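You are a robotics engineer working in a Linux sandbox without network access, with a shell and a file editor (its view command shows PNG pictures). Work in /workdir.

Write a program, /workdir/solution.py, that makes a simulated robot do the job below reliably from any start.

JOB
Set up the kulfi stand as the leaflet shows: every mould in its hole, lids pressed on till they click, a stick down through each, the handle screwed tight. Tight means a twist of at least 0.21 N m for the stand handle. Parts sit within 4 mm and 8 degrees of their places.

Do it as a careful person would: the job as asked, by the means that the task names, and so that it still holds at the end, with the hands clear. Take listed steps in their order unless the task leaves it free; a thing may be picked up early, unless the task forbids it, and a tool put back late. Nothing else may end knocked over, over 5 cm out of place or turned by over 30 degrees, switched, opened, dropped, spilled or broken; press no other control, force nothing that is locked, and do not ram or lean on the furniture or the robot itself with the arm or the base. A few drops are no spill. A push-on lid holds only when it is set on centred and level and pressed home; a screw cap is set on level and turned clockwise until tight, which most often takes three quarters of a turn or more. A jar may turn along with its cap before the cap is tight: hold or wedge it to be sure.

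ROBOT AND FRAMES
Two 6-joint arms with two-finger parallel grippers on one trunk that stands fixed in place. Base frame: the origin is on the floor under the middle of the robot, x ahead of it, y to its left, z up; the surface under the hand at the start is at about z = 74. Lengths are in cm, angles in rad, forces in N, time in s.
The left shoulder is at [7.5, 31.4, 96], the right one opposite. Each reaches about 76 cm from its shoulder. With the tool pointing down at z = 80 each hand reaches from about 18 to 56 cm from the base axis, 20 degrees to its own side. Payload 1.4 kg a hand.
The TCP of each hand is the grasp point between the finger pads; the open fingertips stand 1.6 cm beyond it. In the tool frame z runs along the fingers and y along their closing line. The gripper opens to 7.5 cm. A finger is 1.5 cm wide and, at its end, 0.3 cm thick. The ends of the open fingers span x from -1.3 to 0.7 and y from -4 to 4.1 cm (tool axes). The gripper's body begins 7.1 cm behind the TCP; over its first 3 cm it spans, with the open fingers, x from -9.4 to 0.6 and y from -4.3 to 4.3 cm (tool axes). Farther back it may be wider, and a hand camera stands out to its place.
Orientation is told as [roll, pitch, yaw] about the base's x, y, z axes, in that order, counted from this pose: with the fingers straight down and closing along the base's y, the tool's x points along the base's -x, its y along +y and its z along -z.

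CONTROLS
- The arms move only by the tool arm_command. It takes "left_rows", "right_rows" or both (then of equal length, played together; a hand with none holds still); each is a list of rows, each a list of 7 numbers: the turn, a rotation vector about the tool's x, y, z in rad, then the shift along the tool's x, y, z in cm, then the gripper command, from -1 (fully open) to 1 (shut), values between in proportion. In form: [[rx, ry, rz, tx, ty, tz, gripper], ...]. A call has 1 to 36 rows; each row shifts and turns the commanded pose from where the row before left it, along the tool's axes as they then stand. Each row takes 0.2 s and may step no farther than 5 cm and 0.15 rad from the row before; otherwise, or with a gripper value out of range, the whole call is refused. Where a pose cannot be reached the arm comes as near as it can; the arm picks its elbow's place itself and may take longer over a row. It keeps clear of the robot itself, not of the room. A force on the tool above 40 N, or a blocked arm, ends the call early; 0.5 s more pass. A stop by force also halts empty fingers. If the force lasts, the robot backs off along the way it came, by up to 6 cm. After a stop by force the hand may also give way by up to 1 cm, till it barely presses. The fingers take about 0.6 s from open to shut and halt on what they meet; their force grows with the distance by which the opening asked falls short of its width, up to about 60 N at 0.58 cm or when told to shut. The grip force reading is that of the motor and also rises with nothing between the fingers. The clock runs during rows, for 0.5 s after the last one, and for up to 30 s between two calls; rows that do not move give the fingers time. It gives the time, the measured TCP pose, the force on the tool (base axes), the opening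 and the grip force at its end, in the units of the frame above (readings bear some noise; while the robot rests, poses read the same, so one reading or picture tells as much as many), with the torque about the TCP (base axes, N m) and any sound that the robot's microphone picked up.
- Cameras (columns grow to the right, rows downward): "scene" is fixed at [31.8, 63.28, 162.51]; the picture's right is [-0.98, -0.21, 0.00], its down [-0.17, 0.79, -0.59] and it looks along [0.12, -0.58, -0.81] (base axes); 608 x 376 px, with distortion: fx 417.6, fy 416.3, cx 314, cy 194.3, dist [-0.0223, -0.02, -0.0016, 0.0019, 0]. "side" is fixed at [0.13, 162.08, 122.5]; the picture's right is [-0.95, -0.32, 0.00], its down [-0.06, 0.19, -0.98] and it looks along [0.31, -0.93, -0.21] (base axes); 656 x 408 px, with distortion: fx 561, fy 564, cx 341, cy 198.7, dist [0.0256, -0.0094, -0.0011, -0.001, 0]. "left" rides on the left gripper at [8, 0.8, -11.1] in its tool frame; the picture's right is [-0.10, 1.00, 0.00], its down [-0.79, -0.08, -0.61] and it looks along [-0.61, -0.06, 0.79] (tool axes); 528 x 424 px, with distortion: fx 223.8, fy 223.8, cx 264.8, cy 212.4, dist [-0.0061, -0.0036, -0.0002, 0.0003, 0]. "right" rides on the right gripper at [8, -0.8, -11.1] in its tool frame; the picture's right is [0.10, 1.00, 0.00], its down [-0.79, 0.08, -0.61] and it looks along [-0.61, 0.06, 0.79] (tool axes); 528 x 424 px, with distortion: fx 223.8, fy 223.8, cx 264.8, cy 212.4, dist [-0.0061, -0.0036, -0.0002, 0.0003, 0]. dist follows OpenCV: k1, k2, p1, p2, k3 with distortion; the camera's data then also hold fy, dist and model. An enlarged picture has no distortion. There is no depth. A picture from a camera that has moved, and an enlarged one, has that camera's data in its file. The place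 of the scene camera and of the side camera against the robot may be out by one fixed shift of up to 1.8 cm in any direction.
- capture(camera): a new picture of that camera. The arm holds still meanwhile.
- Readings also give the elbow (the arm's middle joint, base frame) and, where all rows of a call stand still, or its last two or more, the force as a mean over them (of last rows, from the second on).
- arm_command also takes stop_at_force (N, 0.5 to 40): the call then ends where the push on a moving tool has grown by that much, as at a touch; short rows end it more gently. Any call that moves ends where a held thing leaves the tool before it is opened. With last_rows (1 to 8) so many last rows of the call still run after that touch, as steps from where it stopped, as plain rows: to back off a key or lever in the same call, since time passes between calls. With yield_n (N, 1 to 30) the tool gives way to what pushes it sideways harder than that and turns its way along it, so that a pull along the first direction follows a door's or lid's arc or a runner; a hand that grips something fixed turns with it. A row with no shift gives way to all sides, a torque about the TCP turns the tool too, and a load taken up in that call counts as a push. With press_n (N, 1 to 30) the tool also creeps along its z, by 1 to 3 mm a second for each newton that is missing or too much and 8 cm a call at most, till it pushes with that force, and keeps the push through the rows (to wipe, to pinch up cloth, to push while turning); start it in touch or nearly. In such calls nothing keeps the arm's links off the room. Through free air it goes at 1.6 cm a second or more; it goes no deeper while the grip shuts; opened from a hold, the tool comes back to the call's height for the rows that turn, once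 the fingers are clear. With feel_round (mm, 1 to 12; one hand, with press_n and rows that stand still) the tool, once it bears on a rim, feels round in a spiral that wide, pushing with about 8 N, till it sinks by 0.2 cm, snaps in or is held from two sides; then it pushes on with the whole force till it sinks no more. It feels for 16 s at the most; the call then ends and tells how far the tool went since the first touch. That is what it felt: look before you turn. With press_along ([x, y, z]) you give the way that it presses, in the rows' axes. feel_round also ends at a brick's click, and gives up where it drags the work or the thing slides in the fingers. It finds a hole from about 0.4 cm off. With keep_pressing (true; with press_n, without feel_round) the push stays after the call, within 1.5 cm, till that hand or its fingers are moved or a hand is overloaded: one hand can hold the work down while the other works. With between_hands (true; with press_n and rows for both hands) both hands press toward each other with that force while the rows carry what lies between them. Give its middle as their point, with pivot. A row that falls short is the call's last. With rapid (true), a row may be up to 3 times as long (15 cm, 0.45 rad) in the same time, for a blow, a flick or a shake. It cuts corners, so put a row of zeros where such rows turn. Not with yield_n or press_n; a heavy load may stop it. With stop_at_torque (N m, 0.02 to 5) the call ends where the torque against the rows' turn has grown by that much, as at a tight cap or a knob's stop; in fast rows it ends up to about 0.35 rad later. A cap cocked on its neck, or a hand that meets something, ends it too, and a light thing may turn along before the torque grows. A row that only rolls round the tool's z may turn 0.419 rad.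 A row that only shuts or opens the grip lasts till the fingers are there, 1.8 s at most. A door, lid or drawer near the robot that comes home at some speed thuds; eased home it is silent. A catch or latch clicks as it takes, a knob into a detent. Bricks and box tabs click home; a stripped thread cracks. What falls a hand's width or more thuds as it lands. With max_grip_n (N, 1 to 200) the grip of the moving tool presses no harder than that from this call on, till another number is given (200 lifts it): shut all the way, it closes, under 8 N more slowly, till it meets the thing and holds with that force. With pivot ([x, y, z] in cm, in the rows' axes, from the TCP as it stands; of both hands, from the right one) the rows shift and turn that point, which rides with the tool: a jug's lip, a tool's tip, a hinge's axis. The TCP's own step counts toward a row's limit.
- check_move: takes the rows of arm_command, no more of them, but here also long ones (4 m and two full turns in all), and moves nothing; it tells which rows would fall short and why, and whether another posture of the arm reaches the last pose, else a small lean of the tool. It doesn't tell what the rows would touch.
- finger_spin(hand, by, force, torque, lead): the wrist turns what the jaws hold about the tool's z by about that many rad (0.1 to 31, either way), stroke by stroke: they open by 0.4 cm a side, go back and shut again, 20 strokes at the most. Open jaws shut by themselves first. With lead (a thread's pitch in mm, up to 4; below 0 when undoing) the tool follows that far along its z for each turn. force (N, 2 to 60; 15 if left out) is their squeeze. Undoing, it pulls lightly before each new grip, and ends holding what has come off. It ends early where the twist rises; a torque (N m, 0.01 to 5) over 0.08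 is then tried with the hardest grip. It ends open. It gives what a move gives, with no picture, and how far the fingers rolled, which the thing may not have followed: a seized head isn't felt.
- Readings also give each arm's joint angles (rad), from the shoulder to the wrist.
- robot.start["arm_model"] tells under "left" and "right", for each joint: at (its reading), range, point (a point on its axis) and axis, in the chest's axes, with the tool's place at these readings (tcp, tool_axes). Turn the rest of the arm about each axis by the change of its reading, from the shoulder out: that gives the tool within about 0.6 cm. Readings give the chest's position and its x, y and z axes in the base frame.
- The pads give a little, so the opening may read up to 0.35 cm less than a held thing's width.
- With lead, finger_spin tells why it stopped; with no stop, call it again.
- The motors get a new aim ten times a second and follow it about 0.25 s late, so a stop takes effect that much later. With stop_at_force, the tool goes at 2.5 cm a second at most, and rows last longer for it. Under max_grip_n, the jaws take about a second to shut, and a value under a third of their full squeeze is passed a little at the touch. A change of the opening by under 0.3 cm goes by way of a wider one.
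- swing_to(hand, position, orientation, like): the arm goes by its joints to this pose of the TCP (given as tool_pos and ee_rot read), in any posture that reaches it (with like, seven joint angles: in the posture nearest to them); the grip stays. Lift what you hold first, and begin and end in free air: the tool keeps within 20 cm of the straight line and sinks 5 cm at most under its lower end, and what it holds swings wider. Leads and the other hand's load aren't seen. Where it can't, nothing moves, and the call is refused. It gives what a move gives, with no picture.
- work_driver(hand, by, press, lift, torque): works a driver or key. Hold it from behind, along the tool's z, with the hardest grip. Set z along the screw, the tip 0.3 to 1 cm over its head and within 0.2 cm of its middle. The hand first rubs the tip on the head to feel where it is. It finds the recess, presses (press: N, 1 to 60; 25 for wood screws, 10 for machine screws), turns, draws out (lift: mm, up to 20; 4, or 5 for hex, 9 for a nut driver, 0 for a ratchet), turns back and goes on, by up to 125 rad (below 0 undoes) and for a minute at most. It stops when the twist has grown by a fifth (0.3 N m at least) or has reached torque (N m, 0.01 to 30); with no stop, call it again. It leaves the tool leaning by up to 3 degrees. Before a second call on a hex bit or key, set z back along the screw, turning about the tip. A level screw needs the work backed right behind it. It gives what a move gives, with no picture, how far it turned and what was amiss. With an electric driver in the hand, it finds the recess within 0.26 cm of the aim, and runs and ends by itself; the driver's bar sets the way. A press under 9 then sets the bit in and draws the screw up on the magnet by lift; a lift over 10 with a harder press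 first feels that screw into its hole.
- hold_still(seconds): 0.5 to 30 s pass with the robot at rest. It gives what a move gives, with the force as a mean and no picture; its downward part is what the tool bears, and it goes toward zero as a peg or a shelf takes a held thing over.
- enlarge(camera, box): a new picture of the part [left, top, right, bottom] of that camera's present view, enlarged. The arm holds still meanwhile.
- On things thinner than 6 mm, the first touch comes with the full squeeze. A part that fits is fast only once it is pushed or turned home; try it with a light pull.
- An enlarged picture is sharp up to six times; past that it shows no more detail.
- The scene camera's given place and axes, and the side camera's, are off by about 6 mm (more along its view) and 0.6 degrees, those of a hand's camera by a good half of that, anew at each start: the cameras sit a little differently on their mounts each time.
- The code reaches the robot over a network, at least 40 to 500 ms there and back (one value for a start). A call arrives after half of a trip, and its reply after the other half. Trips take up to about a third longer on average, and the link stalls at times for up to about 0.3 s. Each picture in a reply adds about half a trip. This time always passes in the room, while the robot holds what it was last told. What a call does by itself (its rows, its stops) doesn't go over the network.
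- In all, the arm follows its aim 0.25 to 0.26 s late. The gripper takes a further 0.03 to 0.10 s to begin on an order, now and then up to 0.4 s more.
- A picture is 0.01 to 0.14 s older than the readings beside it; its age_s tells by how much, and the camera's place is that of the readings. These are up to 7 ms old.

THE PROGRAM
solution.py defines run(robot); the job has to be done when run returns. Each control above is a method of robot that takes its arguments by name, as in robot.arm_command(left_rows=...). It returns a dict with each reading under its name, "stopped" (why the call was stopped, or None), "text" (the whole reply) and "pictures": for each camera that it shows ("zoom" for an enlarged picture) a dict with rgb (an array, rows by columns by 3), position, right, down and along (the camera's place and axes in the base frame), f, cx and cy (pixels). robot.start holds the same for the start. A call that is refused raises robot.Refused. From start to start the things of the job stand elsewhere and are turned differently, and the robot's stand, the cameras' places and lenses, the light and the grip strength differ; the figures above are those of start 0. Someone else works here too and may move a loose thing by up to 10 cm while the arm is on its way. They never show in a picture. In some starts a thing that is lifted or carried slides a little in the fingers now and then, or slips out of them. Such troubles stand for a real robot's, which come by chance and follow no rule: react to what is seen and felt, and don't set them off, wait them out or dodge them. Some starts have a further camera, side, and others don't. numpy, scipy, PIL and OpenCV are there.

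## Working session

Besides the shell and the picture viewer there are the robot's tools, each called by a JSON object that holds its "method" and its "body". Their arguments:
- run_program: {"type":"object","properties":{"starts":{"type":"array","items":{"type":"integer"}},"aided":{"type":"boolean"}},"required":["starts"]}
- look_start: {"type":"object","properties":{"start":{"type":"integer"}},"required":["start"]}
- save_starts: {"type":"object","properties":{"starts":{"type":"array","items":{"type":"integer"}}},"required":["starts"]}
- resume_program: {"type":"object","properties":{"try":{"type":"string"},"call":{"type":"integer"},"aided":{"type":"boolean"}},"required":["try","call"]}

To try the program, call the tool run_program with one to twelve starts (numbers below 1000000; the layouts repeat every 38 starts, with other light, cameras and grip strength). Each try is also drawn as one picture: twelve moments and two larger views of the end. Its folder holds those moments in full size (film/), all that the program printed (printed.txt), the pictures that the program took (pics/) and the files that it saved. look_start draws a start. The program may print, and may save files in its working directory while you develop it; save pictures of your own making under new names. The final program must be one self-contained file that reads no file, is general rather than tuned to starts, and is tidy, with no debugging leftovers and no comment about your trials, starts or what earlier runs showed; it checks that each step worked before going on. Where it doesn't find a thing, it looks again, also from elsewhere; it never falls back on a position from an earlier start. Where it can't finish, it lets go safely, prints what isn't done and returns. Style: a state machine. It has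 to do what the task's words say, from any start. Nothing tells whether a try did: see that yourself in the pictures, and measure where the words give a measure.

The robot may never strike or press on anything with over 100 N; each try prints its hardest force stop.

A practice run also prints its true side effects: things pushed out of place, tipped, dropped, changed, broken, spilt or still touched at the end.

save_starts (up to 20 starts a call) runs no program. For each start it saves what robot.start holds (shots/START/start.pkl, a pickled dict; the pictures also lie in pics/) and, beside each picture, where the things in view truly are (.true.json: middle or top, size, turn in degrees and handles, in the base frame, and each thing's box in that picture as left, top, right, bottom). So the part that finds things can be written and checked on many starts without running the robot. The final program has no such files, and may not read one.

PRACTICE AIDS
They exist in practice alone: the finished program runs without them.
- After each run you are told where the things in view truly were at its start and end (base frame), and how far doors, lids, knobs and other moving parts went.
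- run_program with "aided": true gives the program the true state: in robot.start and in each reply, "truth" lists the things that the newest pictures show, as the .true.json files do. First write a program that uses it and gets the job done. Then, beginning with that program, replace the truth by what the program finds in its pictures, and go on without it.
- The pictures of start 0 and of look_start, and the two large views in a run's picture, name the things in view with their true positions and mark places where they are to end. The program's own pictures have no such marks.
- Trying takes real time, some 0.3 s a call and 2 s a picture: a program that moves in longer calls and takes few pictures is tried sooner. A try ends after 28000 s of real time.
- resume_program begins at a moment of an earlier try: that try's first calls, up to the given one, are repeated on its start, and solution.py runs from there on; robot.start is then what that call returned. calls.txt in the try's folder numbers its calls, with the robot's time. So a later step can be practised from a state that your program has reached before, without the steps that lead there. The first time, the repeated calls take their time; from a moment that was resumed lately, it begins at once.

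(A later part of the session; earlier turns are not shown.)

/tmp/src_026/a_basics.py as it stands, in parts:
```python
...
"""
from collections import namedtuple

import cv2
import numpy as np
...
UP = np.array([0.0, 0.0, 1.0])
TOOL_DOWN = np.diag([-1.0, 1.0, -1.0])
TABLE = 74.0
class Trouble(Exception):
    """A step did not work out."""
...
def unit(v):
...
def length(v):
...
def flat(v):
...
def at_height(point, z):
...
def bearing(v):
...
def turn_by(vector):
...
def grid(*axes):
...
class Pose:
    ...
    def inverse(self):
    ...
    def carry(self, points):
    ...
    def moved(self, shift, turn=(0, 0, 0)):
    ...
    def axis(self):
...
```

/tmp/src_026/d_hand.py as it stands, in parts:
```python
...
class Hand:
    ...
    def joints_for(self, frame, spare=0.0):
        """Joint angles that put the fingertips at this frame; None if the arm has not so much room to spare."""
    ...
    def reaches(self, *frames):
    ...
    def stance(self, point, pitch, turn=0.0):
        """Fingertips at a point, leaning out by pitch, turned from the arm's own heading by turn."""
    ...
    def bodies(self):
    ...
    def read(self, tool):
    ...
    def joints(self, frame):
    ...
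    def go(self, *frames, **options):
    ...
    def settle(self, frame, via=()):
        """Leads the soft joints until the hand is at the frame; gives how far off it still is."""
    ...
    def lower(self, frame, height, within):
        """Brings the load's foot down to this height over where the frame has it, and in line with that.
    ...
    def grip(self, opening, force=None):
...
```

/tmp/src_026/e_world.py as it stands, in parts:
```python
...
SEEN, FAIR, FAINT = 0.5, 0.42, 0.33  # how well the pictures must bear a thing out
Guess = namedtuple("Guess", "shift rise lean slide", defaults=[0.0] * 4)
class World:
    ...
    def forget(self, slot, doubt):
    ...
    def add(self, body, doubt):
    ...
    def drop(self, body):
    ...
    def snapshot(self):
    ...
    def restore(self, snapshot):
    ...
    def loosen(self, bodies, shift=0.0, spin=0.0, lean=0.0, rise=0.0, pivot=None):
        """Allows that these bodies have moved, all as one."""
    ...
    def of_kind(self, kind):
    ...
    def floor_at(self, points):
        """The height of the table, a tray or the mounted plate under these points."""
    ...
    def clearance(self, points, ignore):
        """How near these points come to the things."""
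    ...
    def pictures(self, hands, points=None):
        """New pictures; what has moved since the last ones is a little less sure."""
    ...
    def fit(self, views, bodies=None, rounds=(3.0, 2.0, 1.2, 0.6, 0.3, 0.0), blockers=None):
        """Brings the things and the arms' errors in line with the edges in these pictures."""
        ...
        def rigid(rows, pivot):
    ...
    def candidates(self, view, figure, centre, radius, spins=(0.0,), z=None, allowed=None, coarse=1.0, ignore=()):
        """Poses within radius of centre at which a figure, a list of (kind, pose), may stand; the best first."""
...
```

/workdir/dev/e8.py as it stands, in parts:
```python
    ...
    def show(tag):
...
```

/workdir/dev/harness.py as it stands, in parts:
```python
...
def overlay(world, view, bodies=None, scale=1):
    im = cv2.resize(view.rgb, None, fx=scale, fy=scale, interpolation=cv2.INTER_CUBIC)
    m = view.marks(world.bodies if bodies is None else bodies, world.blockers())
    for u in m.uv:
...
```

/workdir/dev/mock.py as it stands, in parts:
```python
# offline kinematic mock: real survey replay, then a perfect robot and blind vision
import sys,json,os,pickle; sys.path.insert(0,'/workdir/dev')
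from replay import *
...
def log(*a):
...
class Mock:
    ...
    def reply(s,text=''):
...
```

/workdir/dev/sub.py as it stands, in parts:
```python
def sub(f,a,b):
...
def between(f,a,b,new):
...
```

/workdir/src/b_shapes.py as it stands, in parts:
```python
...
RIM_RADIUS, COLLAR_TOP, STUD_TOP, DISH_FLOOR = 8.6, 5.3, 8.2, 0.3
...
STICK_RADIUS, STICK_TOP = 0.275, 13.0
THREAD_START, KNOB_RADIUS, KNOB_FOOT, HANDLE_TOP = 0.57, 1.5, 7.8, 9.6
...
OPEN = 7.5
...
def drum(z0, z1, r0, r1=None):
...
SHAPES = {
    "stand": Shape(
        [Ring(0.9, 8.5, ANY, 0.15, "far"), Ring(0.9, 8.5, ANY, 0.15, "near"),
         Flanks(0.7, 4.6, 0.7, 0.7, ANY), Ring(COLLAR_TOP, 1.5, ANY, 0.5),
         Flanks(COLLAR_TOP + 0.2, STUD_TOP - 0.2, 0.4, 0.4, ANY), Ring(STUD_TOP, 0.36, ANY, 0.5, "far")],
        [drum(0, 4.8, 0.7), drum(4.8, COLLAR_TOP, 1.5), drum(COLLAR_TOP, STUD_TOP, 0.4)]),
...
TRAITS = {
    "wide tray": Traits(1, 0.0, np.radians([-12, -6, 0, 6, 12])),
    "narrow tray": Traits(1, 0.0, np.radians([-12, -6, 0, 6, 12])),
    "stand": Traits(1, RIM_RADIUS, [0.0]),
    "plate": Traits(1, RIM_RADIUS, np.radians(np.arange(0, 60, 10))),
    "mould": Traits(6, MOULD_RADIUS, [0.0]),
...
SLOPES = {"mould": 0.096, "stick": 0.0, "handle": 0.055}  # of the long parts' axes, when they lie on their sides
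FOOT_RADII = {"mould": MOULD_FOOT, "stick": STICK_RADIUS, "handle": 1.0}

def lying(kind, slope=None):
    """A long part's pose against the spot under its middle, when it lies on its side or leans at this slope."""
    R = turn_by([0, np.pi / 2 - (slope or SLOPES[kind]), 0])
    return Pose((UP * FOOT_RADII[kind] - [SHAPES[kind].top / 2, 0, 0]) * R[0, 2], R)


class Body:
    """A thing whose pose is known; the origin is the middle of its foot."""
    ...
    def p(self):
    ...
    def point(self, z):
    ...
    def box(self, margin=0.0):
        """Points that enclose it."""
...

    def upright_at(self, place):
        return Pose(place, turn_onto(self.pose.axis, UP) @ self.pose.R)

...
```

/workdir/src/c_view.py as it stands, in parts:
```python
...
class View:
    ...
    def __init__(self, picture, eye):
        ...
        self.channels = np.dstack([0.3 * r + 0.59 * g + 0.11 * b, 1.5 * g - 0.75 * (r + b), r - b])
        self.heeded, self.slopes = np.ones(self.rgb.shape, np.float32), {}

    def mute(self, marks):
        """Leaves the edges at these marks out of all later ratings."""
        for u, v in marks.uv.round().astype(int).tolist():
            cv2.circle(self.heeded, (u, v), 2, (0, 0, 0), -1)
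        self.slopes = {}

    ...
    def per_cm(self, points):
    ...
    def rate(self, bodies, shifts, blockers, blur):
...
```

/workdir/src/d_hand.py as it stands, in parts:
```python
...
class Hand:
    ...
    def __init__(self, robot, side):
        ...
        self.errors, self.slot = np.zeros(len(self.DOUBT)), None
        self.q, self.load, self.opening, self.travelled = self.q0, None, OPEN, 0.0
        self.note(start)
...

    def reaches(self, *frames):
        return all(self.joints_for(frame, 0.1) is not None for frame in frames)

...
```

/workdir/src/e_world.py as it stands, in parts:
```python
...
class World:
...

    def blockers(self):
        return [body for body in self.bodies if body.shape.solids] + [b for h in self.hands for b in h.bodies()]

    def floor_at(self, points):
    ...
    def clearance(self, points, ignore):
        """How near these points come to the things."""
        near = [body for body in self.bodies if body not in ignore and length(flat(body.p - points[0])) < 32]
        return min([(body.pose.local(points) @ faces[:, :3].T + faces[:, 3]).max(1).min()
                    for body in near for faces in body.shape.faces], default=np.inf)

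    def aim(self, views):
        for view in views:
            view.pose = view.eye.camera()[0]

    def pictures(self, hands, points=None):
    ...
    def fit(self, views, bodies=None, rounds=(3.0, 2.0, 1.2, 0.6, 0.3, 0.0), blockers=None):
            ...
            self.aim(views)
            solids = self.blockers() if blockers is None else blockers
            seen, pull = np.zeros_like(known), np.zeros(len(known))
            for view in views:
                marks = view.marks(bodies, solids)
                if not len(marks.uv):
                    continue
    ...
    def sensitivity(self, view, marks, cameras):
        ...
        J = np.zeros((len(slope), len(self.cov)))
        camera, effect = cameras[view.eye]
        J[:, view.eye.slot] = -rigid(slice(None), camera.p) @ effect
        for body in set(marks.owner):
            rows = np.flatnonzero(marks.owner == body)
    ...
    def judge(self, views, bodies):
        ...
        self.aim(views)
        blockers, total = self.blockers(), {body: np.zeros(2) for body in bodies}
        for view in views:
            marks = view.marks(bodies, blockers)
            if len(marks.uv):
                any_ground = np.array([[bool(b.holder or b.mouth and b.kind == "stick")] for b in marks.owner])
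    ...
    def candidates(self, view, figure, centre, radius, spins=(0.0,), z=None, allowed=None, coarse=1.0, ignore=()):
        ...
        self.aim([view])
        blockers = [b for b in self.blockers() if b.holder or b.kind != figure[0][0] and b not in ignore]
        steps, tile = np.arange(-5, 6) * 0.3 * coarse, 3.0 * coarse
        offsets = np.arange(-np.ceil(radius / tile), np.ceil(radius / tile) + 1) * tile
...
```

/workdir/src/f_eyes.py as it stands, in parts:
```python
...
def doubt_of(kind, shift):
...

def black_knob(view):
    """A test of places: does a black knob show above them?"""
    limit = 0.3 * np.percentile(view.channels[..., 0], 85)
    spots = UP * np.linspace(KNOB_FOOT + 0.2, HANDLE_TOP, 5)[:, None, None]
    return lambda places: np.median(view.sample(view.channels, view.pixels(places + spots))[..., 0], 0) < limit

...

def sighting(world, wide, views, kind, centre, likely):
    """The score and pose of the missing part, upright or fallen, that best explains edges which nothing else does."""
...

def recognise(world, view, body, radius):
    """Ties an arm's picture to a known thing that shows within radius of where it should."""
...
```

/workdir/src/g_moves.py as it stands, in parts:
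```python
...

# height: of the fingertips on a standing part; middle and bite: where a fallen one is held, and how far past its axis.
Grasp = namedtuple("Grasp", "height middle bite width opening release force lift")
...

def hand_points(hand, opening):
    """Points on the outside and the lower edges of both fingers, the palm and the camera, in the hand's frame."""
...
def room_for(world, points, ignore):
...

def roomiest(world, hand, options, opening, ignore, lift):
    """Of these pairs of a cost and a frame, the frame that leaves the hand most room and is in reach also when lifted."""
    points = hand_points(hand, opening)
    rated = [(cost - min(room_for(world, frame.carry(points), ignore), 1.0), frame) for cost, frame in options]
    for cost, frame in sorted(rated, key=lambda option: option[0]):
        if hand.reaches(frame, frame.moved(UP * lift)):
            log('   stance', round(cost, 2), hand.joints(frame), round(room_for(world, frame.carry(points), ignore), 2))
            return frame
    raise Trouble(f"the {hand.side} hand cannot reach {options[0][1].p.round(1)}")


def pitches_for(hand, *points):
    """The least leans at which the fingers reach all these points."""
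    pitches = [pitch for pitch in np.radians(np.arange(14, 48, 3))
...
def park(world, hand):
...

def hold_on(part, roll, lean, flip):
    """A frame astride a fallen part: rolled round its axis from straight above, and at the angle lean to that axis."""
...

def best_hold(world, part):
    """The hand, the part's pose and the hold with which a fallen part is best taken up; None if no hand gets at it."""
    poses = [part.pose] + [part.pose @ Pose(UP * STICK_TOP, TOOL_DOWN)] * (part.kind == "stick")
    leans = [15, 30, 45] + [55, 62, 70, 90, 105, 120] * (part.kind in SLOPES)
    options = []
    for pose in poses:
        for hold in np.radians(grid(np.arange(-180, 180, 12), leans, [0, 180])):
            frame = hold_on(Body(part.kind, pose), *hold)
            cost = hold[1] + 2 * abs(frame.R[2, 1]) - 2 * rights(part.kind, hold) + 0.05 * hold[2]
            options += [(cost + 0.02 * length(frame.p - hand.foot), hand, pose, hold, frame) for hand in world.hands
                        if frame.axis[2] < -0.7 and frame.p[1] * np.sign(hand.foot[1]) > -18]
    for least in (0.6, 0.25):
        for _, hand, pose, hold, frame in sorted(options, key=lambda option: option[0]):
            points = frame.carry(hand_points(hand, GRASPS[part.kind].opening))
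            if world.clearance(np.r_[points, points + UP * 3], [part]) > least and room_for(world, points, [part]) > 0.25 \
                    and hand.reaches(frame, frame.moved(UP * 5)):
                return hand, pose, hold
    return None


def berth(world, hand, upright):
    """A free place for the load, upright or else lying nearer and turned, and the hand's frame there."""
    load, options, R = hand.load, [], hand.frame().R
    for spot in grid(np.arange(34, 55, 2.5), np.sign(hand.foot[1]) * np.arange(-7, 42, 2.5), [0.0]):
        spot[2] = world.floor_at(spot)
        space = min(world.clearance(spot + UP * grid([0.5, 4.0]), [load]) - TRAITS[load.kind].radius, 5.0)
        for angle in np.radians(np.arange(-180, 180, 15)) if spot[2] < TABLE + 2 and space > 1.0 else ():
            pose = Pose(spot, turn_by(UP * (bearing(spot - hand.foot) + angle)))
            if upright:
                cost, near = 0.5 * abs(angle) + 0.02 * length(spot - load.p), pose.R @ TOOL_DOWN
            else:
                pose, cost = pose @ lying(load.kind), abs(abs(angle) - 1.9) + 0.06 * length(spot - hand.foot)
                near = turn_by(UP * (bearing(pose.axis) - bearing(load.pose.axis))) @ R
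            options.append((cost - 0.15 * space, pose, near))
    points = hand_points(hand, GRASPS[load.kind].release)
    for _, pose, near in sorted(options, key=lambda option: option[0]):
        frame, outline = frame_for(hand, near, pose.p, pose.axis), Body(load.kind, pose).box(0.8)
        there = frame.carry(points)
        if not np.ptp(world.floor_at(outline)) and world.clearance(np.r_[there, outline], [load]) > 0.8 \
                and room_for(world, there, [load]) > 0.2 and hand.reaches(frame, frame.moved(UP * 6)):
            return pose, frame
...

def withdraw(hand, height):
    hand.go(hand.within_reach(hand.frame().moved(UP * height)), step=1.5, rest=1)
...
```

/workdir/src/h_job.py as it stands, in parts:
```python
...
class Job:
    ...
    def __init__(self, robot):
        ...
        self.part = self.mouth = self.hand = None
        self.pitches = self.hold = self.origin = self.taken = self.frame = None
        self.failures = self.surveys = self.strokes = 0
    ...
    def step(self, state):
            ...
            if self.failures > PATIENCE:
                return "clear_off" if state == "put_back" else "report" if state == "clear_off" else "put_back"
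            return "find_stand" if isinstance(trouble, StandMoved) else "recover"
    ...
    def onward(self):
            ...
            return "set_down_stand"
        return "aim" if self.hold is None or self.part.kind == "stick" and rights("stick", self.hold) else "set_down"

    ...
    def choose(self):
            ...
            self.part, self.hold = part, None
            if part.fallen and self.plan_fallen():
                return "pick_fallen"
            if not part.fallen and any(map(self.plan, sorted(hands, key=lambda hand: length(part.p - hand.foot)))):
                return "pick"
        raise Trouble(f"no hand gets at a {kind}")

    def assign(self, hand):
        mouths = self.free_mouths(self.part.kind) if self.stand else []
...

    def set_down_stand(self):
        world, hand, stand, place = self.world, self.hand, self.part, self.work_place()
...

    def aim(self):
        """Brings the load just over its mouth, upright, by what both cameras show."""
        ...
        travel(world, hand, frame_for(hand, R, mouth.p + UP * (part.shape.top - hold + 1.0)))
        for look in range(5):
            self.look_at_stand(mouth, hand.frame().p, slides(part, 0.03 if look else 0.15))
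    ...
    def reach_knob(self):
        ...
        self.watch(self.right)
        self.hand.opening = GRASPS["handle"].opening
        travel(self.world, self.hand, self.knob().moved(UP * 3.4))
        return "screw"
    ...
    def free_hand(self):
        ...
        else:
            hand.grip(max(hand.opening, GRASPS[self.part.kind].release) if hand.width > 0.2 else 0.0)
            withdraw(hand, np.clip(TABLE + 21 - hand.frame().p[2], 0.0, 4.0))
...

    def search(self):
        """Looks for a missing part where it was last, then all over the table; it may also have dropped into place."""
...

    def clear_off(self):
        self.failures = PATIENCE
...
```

```bash
cd /workdir; cat > /tmp/e1.py <<'EOF'
import sys; sys.path.insert(0,'/workdir/dev')
from sub import *
# ---- shapes
sub('b_shapes.py','''    def upright_at(self, place):''','''    def clearance(self, points):
        """How near these points come to it."""
        local = self.pose.local(points)
        return min([(local @ faces[:, :3].T + faces[:, 3]).max(1).min() for faces in self.shape.faces], default=np.inf)

    def upright_at(self, place):''')
sub('b_shapes.py','''def lying(kind, slope=None):
    """A long part's pose against the spot under its middle, when it lies on its side or leans at this slope."""
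    R = turn_by([0, np.pi / 2 - (slope or SLOPES[kind]), 0])
    return Pose((UP * FOOT_RADII[kind] - [SHAPES[kind].top / 2, 0, 0]) * R[0, 2], R)
''','''def lying(kind, share, slope=None):
    """A long part that lies on its side, or leans at this slope, with that share of its length over the origin."""
    R = turn_by([0, np.pi / 2 - (slope or SLOPES[kind]), 0])
    return Pose((UP * FOOT_RADII[kind] - [share * SHAPES[kind].top, 0, 0]) * R[0, 2], R)
''')
# ---- view
sub('c_view.py','''        self.heeded, self.slopes = np.ones(self.rgb.shape, np.float32), {}
''','''        self.heeded, self.slopes, self.hands = np.ones(self.rgb.shape, np.float32), {}, None
''')
sub('c_view.py','''        for u, v in marks.uv.round().astype(int).tolist():
            cv2.circle(self.heeded, (u, v), 2, (0, 0, 0), -1)
''','''        for (u, v), scale in zip(marks.uv.round().astype(int).tolist(), self.per_cm(marks.points)):
            cv2.circle(self.heeded, (u, v), int(1.5 + 0.12 * scale), (0, 0, 0), -1)
''')
# ---- world
sub('e_world.py','''    def blockers(self):
        return [body for body in self.bodies if body.shape.solids] + [b for h in self.hands for b in h.bodies()]
''','''    def hand_bodies(self):
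        return [body for hand in self.hands for body in hand.bodies()]

    def blockers(self, view):
        return [body for body in self.bodies if body.shape.solids] + (view.hands or self.hand_bodies())
''')
sub('e_world.py','''        near = [body for body in self.bodies if body not in ignore and length(flat(body.p - points[0])) < 32]
        return min([(body.pose.local(points) @ faces[:, :3].T + faces[:, 3]).max(1).min()
                    for body in near for faces in body.shape.faces], default=np.inf)

    def aim(self, views):
        for view in views:
            view.pose = view.eye.camera()[0]
''','''        return min([body.clearance(points) for body in self.bodies
                    if body not in ignore and length(flat(body.p - points[0])) < 32], default=np.inf)

    def aim(self, views):
        for view in views:
            view.pose = view.eye.camera()[0] if view.eye else view.pose

    def keep(self, view):
        """Unties a fitted picture from its arm, which may then move on, and explains away the known edges in it."""
        view.hands, view.eye = self.hand_bodies(), None
        view.mute(view.marks(self.bodies, self.blockers(view), spacing=1.5))
        return view
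''')
sub('e_world.py','''            solids = self.blockers() if blockers is None else blockers
            seen,''','''            seen,''')
sub('e_world.py','''                marks = view.marks(bodies, solids)
''','''                marks = view.marks(bodies, self.blockers(view) if blockers is None else blockers)
''')
sub('e_world.py','''        camera, effect = cameras[view.eye]
        J[:, view.eye.slot] = -rigid(slice(None), camera.p) @ effect
''','''        if view.eye:
            camera, effect = cameras[view.eye]
            J[:, view.eye.slot] = -rigid(slice(None), camera.p) @ effect
''')
sub('e_world.py','''        blockers, total = self.blockers(), {body: np.zeros(2) for body in bodies}
        for view in views:
            marks = view.marks(bodies, blockers)
''','''        total = {body: np.zeros(2) for body in bodies}
        for view in views:
            marks = view.marks(bodies, self.blockers(view))
''')
sub('e_world.py','''        blockers = [b for b in self.blockers() if b.holder or b.kind != figure[0][0] and b not in ignore]
''','''        blockers = [b for b in self.blockers(view) if b not in ignore and (b.holder or b.mouth or b.kind != figure[0][0])]
''')
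# ---- eyes
sub('f_eyes.py','''def black_knob(view):
    """A test of places: does a black knob show above them?"""
    limit = 0.3 * np.percentile(view.channels[..., 0], 85)
    spots = UP * np.linspace(KNOB_FOOT + 0.2, HANDLE_TOP, 5)[:, None, None]
''','''def black_knob(view, height=HANDLE_TOP - 0.8):
    """A test of places: does a black knob show at this height above them?"""
    limit = 0.3 * np.percentile(view.channels[..., 0], 85)
    spots = UP * (height + np.linspace(-0.8, 0.8, 5))[:, None, None]
''')
between('f_eyes.py','def sighting(','def recognise(','''def hunches(world, views, kind, centre, radius):
    """Scores and poses at which one picture suggests a part, each at the distance that suits the other pictures."""
    rests = [(Pose(), TRAITS[kind].spins, 1.0)]
    if kind in SLOPES:
        rests += [(lying(kind, 0.9, slope), np.radians(np.arange(0, 360, 7 if kind == "stick" else 12)), 1.4)
                  for slope in (None, 0.6, 1.1)]
    for view, (rest, spins, coarse) in product(views, rests):
        allowed = black_knob(view, rest.carry(UP * 0.9 * HANDLE_TOP)[2]) if kind == "handle" else None
        for _, pose in world.candidates(view, [(kind, rest)], centre, radius, spins, centre[2], allowed, coarse)[:4]:
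            body = Body(kind, pose @ rest)
            ray = body.point(body.shape.top / 2) - view.pose.p
            shifts = np.arange(-1.4, 4.0, 0.2)[:, None] * ray / ray[2]
            scores = sum(other.rate([body], shifts, world.blockers(other), 2.0) for other in views)
            yield scores.max(), body.pose.moved(shifts[scores.argmax()])


def sighting(world, views, kind, pose):
    """Fits a part near this pose to the kept pictures; gives how well they bear it out, and where."""
    before = world.snapshot()
    body = world.add(Body(kind, pose), [0.3] * 3 + [0.01] * 3)
    world.loosen([body], spin=0.1, lean=0.12, pivot=body.point(body.shape.top / 2))
    world.fit(views, [body], rounds=(3.0, 3.0, 2.0, 2.0, 1.2, 0.6, 0.3, 0.0))
    scores = sorted(view.rate([body], np.zeros((1, 3)), world.blockers(view), 1.3)[0] for view in views)
    log('   again', kind, pose.carry(body.shape.middle), '->', body.point(body.shape.top / 2), body.pose.axis, np.array(scores))
    world.restore(before)
    return np.mean(scores[-3:]), body.pose


''')
sub('a_basics.py','from collections import namedtuple\n','from collections import namedtuple\nfrom itertools import product\n')
# ---- moves
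between('g_moves.py','# height: of the fingertips','def hand_points','''# For a standing part: the height of the fingertips, its width there, the openings before and after, the squeeze, the lift.
Grasp = namedtuple("Grasp", "height width opening release force lift")
GRASPS = {
    "stand": Grasp(5.9, 0.8, 3.0, 3.0, 40, 3.6),
    "plate": Grasp(0.62, 2.4, 4.6, 4.6, 40, 3.0),
    "mould": Grasp(6.7, 4.4, 6.2, 5.6, 20, 2.0),
    "lid": Grasp(0.4, 5.0, 6.4, 5.8, 30, 2.0),
    "stick": Grasp(10.6, 0.55, 2.4, 2.4, 20, 3.8),
    "handle": Grasp(7.3, 2.9, 5.0, 5.0, 40, 3.2),
}
# For a fallen part: places along its axis where it may be held, the best first, with its width there.
STATIONS = {
    "stand": [(6.2, 0.8)],
    "plate": [(1.25, 2.4)],
    "mould": [(7.7, 4.4), (2.0, 3.3)],
    "lid": [(1.3, 5.0)],
    "stick": [(9.0, 0.55), (12.0, 0.55)],
    "handle": [(8.5, 2.9), (5.2, 0.96), (3.4, 0.96)],
}


class Hold(namedtuple("Hold", "kind station roll lean flip")):
    """Fingers astride a fallen part: rolled round its axis from straight above, and at the angle lean to that axis."""

    @property
    def grasp(self):
        height, width = STATIONS[self.kind][self.station]
        return GRASPS[self.kind]._replace(height=height, width=width, opening=width + 1.6, release=width + 1.4)

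    @property
    def rights(self):
        """Whether the arm can bring the part upright in this hold."""
        return not self.station and self.lean < np.radians(73) and not (self.flip and self.kind == "stick")

    @property
    def serves(self):
        """Whether the part can go to its place in this hold."""
        return self.rights and not self.flip and (self.kind == "stick" or self.lean < np.radians(50))

    def frame(self, pose):
        R = pose.R @ turn_by(UP * (bearing(-UP @ pose.R) + self.roll)) @ turn_by([0, -self.lean, 0])
        R = R @ TOOL_DOWN @ turn_by(UP * self.flip)
        height, width = STATIONS[self.kind][self.station]
        return Pose(pose.carry(UP * height) + min(0.9, 0.28 * width) * R[:, 2], R)


''')
between('g_moves.py','def roomiest','def pitches_for','''def roomiest(world, hand, options, opening, ignore, lift):
    """Of these pairs of a cost and a frame, the frame with most room that is in reach also when lifted; or None."""
    points = hand_points(hand, opening)
    rooms = [room_for(world, frame.carry(points), ignore) for _, frame in options]
    rated = [(cost - min(room, 1.0), frame) for (cost, frame), room in zip(options, rooms) if room > -0.2]
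    for spare, (cost, frame) in product((0.1, 0.03), sorted(rated, key=lambda option: option[0])):
        if hand.reaches(frame, frame.moved(UP * lift), spare=spare):
            log('   stance', spare, round(cost, 2), hand.joints(frame), round(room_for(world, frame.carry(points), ignore), 2))
            return frame
    return None


''')
sub('d_hand.py','''    def reaches(self, *frames):
        return all(self.joints_for(frame, 0.1) is not None for frame in frames)''','''    def reaches(self, *frames, spare=0.1):
        return all(self.joints_for(frame, spare) is not None for frame in frames)''')
sub('d_hand.py','''self.q, self.load, self.opening, self.travelled = self.q0, None, OPEN, 0.0''','''self.q, self.load, self.grasp, self.opening, self.travelled = self.q0, None, None, OPEN, 0.0''')
between('g_moves.py','def hold_on','def withdraw','''def best_hold(world, part):
    """The hand, the part's pose and the hold with which a fallen part is best taken up; None if no hand gets at it."""
    poses = [part.pose] + [part.pose @ Pose(UP * STICK_TOP, TOOL_DOWN)] * (part.kind == "stick")
    leans = [15, 30, 45] + [55, 62, 70, 90, 105, 120] * (part.kind in SLOPES)
    options = []
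    for pose, station, angles in product(poses, range(len(STATIONS[part.kind])), grid(range(0, 360, 10), leans, [0, 180])):
        hold = Hold(part.kind, station, *np.radians(angles))
        frame = hold.frame(pose)
        cost = hold.lean + 2 * abs(frame.R[2, 1]) - 2 * hold.rights + 0.05 * hold.flip + 0.5 * station
        options += [(cost + 0.02 * length(frame.p - hand.foot), hand, pose, hold, frame) for hand in world.hands
                    if frame.axis[2] < -0.65 and frame.p[1] * np.sign(hand.foot[1]) > -18]
    for least, (_, hand, pose, hold, frame) in product((0.6, 0.2), sorted(options, key=lambda option: option[0])):
        points, shut = (frame.carry(hand_points(hand, gap)) for gap in (hold.grasp.opening, hold.grasp.width + 0.6))
        way = np.concatenate([points - back * frame.axis + rise * UP for back, rise in ((0, 0), (2, 0), (4, 0), (4, 4))])
        if part.clearance(shut) > 0.1 and room_for(world, points, [part]) > 0.2 and world.clearance(way, [part]) > least \\
                and hand.reaches(frame, frame.moved(-4 * frame.axis), frame.moved(UP * 5)):
            return hand, pose, hold
    return None


def way_out(world, part):
    """The shift that takes a part out from under the rim of the mounted plate."""
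    spine = part.point(np.linspace(0, part.shape.top, 9)[:, None])
    for plate in (body for body in world.of_kind("plate") if body.mouth):
        offsets = flat(spine - plate.p)[spine[:, 2] < plate.p[2]]
        nearest = min(offsets, key=length, default=np.zeros(3))
        if length(flat(spine[4] - plate.p)) > RIM_RADIUS - 1:
            return unit(nearest) * np.clip(RIM_RADIUS + TRAITS[part.kind].radius + 0.4 - length(nearest), 0, 4)
    return np.zeros(3)


def berths(world, hand, upright):
    """Free places for the load with the hand's orientation there, the best first; lying, its foot points away."""
    load, options, R = hand.load, [], hand.frame().R
    for spot in grid(np.arange(34, 55, 2.5), np.sign(hand.foot[1]) * np.arange(-7, 42, 2.5), [0.0]):
        spot[2] = world.floor_at(spot)
        space = min(world.clearance(spot + UP * grid([0.5, 4.0]), [load]) - TRAITS[load.kind].radius, 5.0)
        for angle in np.radians(np.arange(-180, 180, 15)) if spot[2] < TABLE + 2 and space > 1.0 else ():
            pose = Pose(spot, turn_by(UP * (bearing(spot - hand.foot) + angle)))
            if upright:
                cost, near = 0.5 * abs(angle) + 0.02 * length(spot - load.p), pose.R @ TOOL_DOWN
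            else:
                cost = (abs(np.sin(angle)) if load.kind == "stick" else -abs(angle)) + 0.04 * length(spot - hand.foot)
                pose = pose @ lying(load.kind, 0.5)
                near = turn_by(UP * (bearing(pose.axis) - bearing(load.pose.axis))) @ R
            if abs((bearing(near[:, 1]) - bearing(spot - hand.foot) + np.pi / 2) % (2 * np.pi) - np.pi) < 2.0 or upright:
                options.append((cost - 0.15 * space, pose, near))
    return [option[1:] for option in sorted(options, key=lambda option: option[0])]


def berth(world, hand, upright):
    """Where the load can be set down, upright if that is asked and may be, and the hand's frame there."""
    load, points = hand.load, hand_points(hand, hand.grasp.release)
    options = berths(world, hand, True)[:400] if upright and load.kind != "stick" else []
    for pose, near in options + (berths(world, hand, False) if load.kind in SLOPES else []):
        frame, outline = frame_for(hand, near, pose.p, pose.axis), Body(load.kind, pose).box(0.8)
        there = frame.carry(points)
        if not np.ptp(world.floor_at(outline)) and world.clearance(np.r_[there, outline], [load]) > 0.8 \\
                and room_for(world, there, [load]) > 0.2 and hand.reaches(frame, frame.moved(UP * 6)):
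            return pose, frame
    raise Trouble(f"there is no room to set the {load.kind} down")


def take_hold(world, hand, body):
    """Shuts the fingers on the body and notes how it sits in them."""
    grasp = hand.grasp
    hand.grip(0.0, grasp.force)
    log('   grip', body.kind, hand.width, hand.reply[hand.side + '_grip_force'])
    if abs(hand.width - grasp.width + 0.1) > min(0.42, grasp.width / 2):
        hand.grip(grasp.opening)
        raise Trouble(f"the fingers did not close on the {body.kind} as they should")
    in_hand = hand.frame().inverse() @ body.pose
    body.in_hand = in_hand.moved([0, -in_hand.carry(UP * grasp.height)[1], 0])
    body.holder, hand.load, hand.held_width = hand, body, hand.width
    hand.read(hand.reading)
    world.forget(body.slot, [0.02] * 3 + [0.002, 0.002, 0.05])
    world.loosen([body], shift=0.12, rise=0.1, lean=0.025, pivot=hand.frame().p)


def let_go(world, hand, pose):
    """Opens the fingers and draws them clear of the load, which should come to rest at this pose."""
    body = hand.load
    body.holder = body.in_hand = hand.load = None
    hand.grip(hand.grasp.release)
    body.pose = pose
    world.forget(body.slot, doubt_of(body.kind, 0.15))
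    if body.kind in ("stand", "plate"):
        hand.lead = np.zeros(6)
    withdraw(hand, max(body.box()[:, 2].max() - hand.frame().p[2], 0.0) + 2.5)


def put_down(world, hand, R, pose):
    """Lowers the load gently to this pose, with the hand near orientation R, and lets it go."""
    frame = frame_for(hand, R, pose.p, pose.axis)
    hand.lower(frame, 0.3, 0.6)
    hand.go(frame.moved(-UP * 0.2), step=0.3, rest=1)
    let_go(world, hand, Pose(at_height(hand.load.p, pose.p[2]), pose.R))


''')
# ---- job
f='h_job.py'
sub(f,'self.pitches = self.hold = self.origin = self.taken = self.frame = None','self.hold = self.frame = None')
sub(f,'''"clear_off" if state == "put_back" else "report" if state == "clear_off" else "put_back"''','''{"give_up": "clear_off", "clear_off": "report"}.get(state, "give_up")''')
sub(f,'''        return "aim" if self.hold is None or self.part.kind == "stick" and rights("stick", self.hold) else "set_down"''','''        return "aim" if self.hold is None or self.hold.serves else "set_down"''')
sub(f,'''            if part.fallen and self.plan_fallen():
                return "pick_fallen"
            if not part.fallen and any(map(self.plan, sorted(hands, key=lambda hand: length(part.p - hand.foot)))):
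                return "pick"
''','''            if not part.fallen and any(map(self.plan, sorted(hands, key=lambda hand: length(part.p - hand.foot)))):
                return "pick"
            if self.plan_fallen():
                return "pick_fallen"
''')
between(f,'    def assign(','    def set_down_stand','''    def mouths_for(self, hand):
        """The free mouths for the present part, the farthest from this hand first."""
        mouths = self.free_mouths(self.part.kind) if self.stand else []
        return sorted(mouths, key=lambda mouth: -length(flat(mouth.p - hand.foot)))

    def assign(self, hand, grasp):
        self.hand, self.mouth, hand.grasp = hand, next(iter(self.mouths_for(hand)), None), grasp

    def plan(self, hand):
        """Whether this hand gets at the standing part, leaning enough to reach its mouth too."""
        part, grasp = self.part, GRASPS[self.part.kind]
        self.assign(hand, grasp)
        points = [part.point(part.shape.top + grasp.lift + 2.0)]
        if self.mouth:
            points += [at_height(point, self.cruise()) for point in (self.mouth.p, (self.mouth.p + part.p) / 2)]
        options = [(0.4 * abs(turn) + 1.2 * pitch, hand.stance(part.point(grasp.height), pitch, turn))
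                   for pitch, turn in product(pitches_for(hand, *points), np.radians(np.arange(-50, 51, 10)))]
        log('choose', part.kind, part.p, hand.side, np.degrees(pitches_for(hand, *points)))
        self.frame = roomiest(self.world, hand, options, grasp.opening, [part], grasp.lift + 2.5)
        return bool(self.frame)

    def plan_fallen(self):
        best = best_hold(self.world, self.part)
        if best:
            hand, self.part.pose, self.hold = best
            self.assign(hand, self.hold.grasp)
            log('choose fallen', self.part.kind, self.part.p, self.part.pose.axis, hand.side, self.hold.station, np.degrees(self.hold[2:]))
        return bool(best)

    def take_up(self, frame_now, back, lift, guesses):
        """Looks at the part from a step back of its hold, which frame_now gives, then takes it there and lifts it."""
        world, hand, part = self.world, self.hand, self.part
        hand.opening, self.left.sounds, self.right.sounds = hand.grasp.opening, [], []
        travel(world, hand, frame_now().moved(back))
        self.look([hand], part.box(1.5), part.point(part.fallen * part.shape.top / 2), guesses, least=FAIR)
        frame, aside = frame_now(), way_out(world, part)
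        if hand.settle(frame, via=[frame.moved(back)]) > 0.5:
            raise Trouble(f"the fingers did not get down to the {part.kind}")
        take_hold(world, hand, part)
        hand.go(*[frame.moved(aside + UP * 1.5)] * int(aside.any()), frame.moved(aside + UP * lift), step=1.0)
        return self.onward()

    def pick(self):
        part, grasp = self.part, self.hand.grasp
        if self.stand:
            self.watch(self.hand.partner)
        return self.take_up(lambda: Pose(part.point(grasp.height), self.frame.R), UP * (part.shape.top - grasp.height + 2.0),
                            grasp.lift, [Guess(shift=0.15), Guess(shift=0.7, lean=0.08)])

''')
between(f,'    def aim(','        for look in range(5)','''    def berth_on_stand(self):
        """Picks a mouth that the load can be put in as it is held; gives the hand's orientation for that, or None."""
        hand, depth = self.hand, self.depth()
        for self.mouth in self.mouths_for(hand):
            seat = self.mouth.p - UP * depth
            options = [(0.4 * abs(turn), frame_for(hand, hand.stance(seat, 0.0, turn).R, seat))
                       for turn in np.radians(np.arange(-180, 180, 10))]
            frame = roomiest(self.world, hand, options, hand.grasp.release, [self.part, self.mouth.base], depth + 1.5)
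            if frame:
                return frame.R
        return None

    def aim(self):
        """Brings the load just over its mouth, upright, by what both cameras show."""
        self.watch(self.hand.partner)
        R = self.berth_on_stand()
        if R is None:
            return "set_down"
        hand, part, mouth = self.hand, self.part, self.mouth
        travel(self.world, hand, frame_for(hand, R, mouth.p + UP * (part.shape.top - part.in_hand.inverse().p[2] + 1.0)))
''')
sub(f,'''hand.grip(max(hand.opening, GRASPS[self.part.kind].release) if hand.width > 0.2 else 0.0)''','''hand.grip(max(hand.opening, hand.grasp.release) if hand.width > 0.2 and hand.grasp else hand.opening)''')
sub(f,'''        self.hand.opening = GRASPS["handle"].opening
''','''        self.hand.grasp, self.hand.opening = GRASPS["handle"], GRASPS["handle"].opening
''')
between(f,'    def search(','    def clear_off','''    def look_round(self, place):
        """Wide and enlarged pictures of a place from several sides, to keep."""
        world, wide, enlarged = self.world, [], []
        self.hand = hand = self.left if place[1] > self.stand.p[1] else self.right
        self.watch(hand.partner)
        for aside in np.array([-35, 0, 35]) + 8 * (self.failures % 3 - 1):
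            if look_from(world, hand, place, 14.0, 96.0, 18, aside * np.array([1.0, 0.7, 0.4])):
                hands = [hand] if wide else [hand, hand.partner]
                views = world.pictures(hands) + world.pictures(hands, place + drum(0, 9, 13.0))
                world.loosen(self.assembly(), shift=0.2 * (not wide), spin=0.03 * (not wide))
                world.fit(views)
                wide += map(world.keep, views[:len(hands)])
                enlarged += map(world.keep, views[len(hands):])
        return wide, enlarged

    def search(self):
        """Looks for a missing part where it was last, then all over the table; it may also have dropped into place."""
        world, lost, kind = self.world, self.part, self.part.kind
        world.drop(lost)
        mouths, best = self.free_mouths(kind), (FAIR, None)
        likely = [lost.upright_at(mouth.seat + UP * rise) for mouth in mouths
                  for rise in np.arange(0.0, min(FITS[kind].depth, 3.0) if mouth == self.mouth else 0.1, 0.7)]
        for place in [at_height(lost.p, TABLE), *sorted(SEARCH_PLACES, key=lambda place: length(place - lost.p))]:
            wide, enlarged = self.look_round(place)
            if not wide:
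                continue
            trials = list(hunches(world, wide, kind, place + UP, 13.0))
            if length(place - self.stand.p) < 18:
                trials += hunches(world, wide, kind, at_height(self.stand.p, mouths[0].p[2]), RIM_RADIUS + 2)
            poses = likely + [pose for _, pose in sorted(trials, key=lambda trial: -trial[0])[:12]]
            best = max([best] + [sighting(world, enlarged, kind, pose) for pose in poses], key=lambda seen: seen[0])
            if best[0] > SEEN:
                break
        if not best[1]:
            raise Trouble(f"a {kind} is nowhere to be seen")
        self.part, self.mouth = world.add(Body(kind, best[1]), [0.15] * 3 + [0.02] * 3), None
        if kind != "lid" or self.clicked():
            self.part.mouth = next((mouth for mouth in mouths if mouth.holds(self.part)), None)
        log('found', kind, '%.2f' % best[0], self.part.point(self.part.shape.top / 2), self.part.pose.axis, 'seated' * bool(self.part.mouth))
        return "choose"

    def pick_fallen(self):
        park(self.world, self.hand.partner)
        self.watcher = None
        return self.take_up(lambda: self.hold.frame(self.part.pose), -4 * self.hold.frame(self.part.pose).axis, 5.0,
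                            [Guess(0.15, 0.05, 0.03), Guess(0.7, 0.2, 0.1)])

    def set_down(self):
        """Sets a part that is held askew down in a better way."""
        world, hand, part = self.world, self.hand, self.part
        self.failures += 1
        if self.failures > PATIENCE:
            return "give_up"
        pose, frame = berth(world, hand, self.hold is None or self.hold.rights)
        log('berth', pose.p, pose.axis)
        travel(world, hand, frame.moved(UP * 4.0))
        self.look([hand], part.box(1.0), hand.frame().p, slides(part, 0.15))
        put_down(world, hand, frame.R, pose)
        return "choose"

    def give_up(self):
        """Sets down a load that could not be placed."""
        world, hand = self.world, self.hand
        if hand:
            self.free_hand()
        if hand and hand.load:
            pose, frame = berth(world, hand, hand.load.kind not in SLOPES or not hand.load.fallen)
            travel(world, hand, frame.moved(UP * 4.0))
            put_down(world, hand, frame.R, pose)
        return "clear_off"

''')
EOF
python /tmp/e1.py && sed -i 's/world.blockers())/world.blockers(view))/' dev/harness.py && grep -n "blockers()" src/*.py dev/*.py; export OMP_NUM_THREADS=1; time python dev/mock.py 0 | tail -3
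```

```text
not sure that a handle sits in its place
the stand is set up; the handle bore a twist of 0.50 N m
0 calls 555 pics 167 time 716 due None
real	0m18.575s
user	0m17.969s
sys	0m0.312s
```

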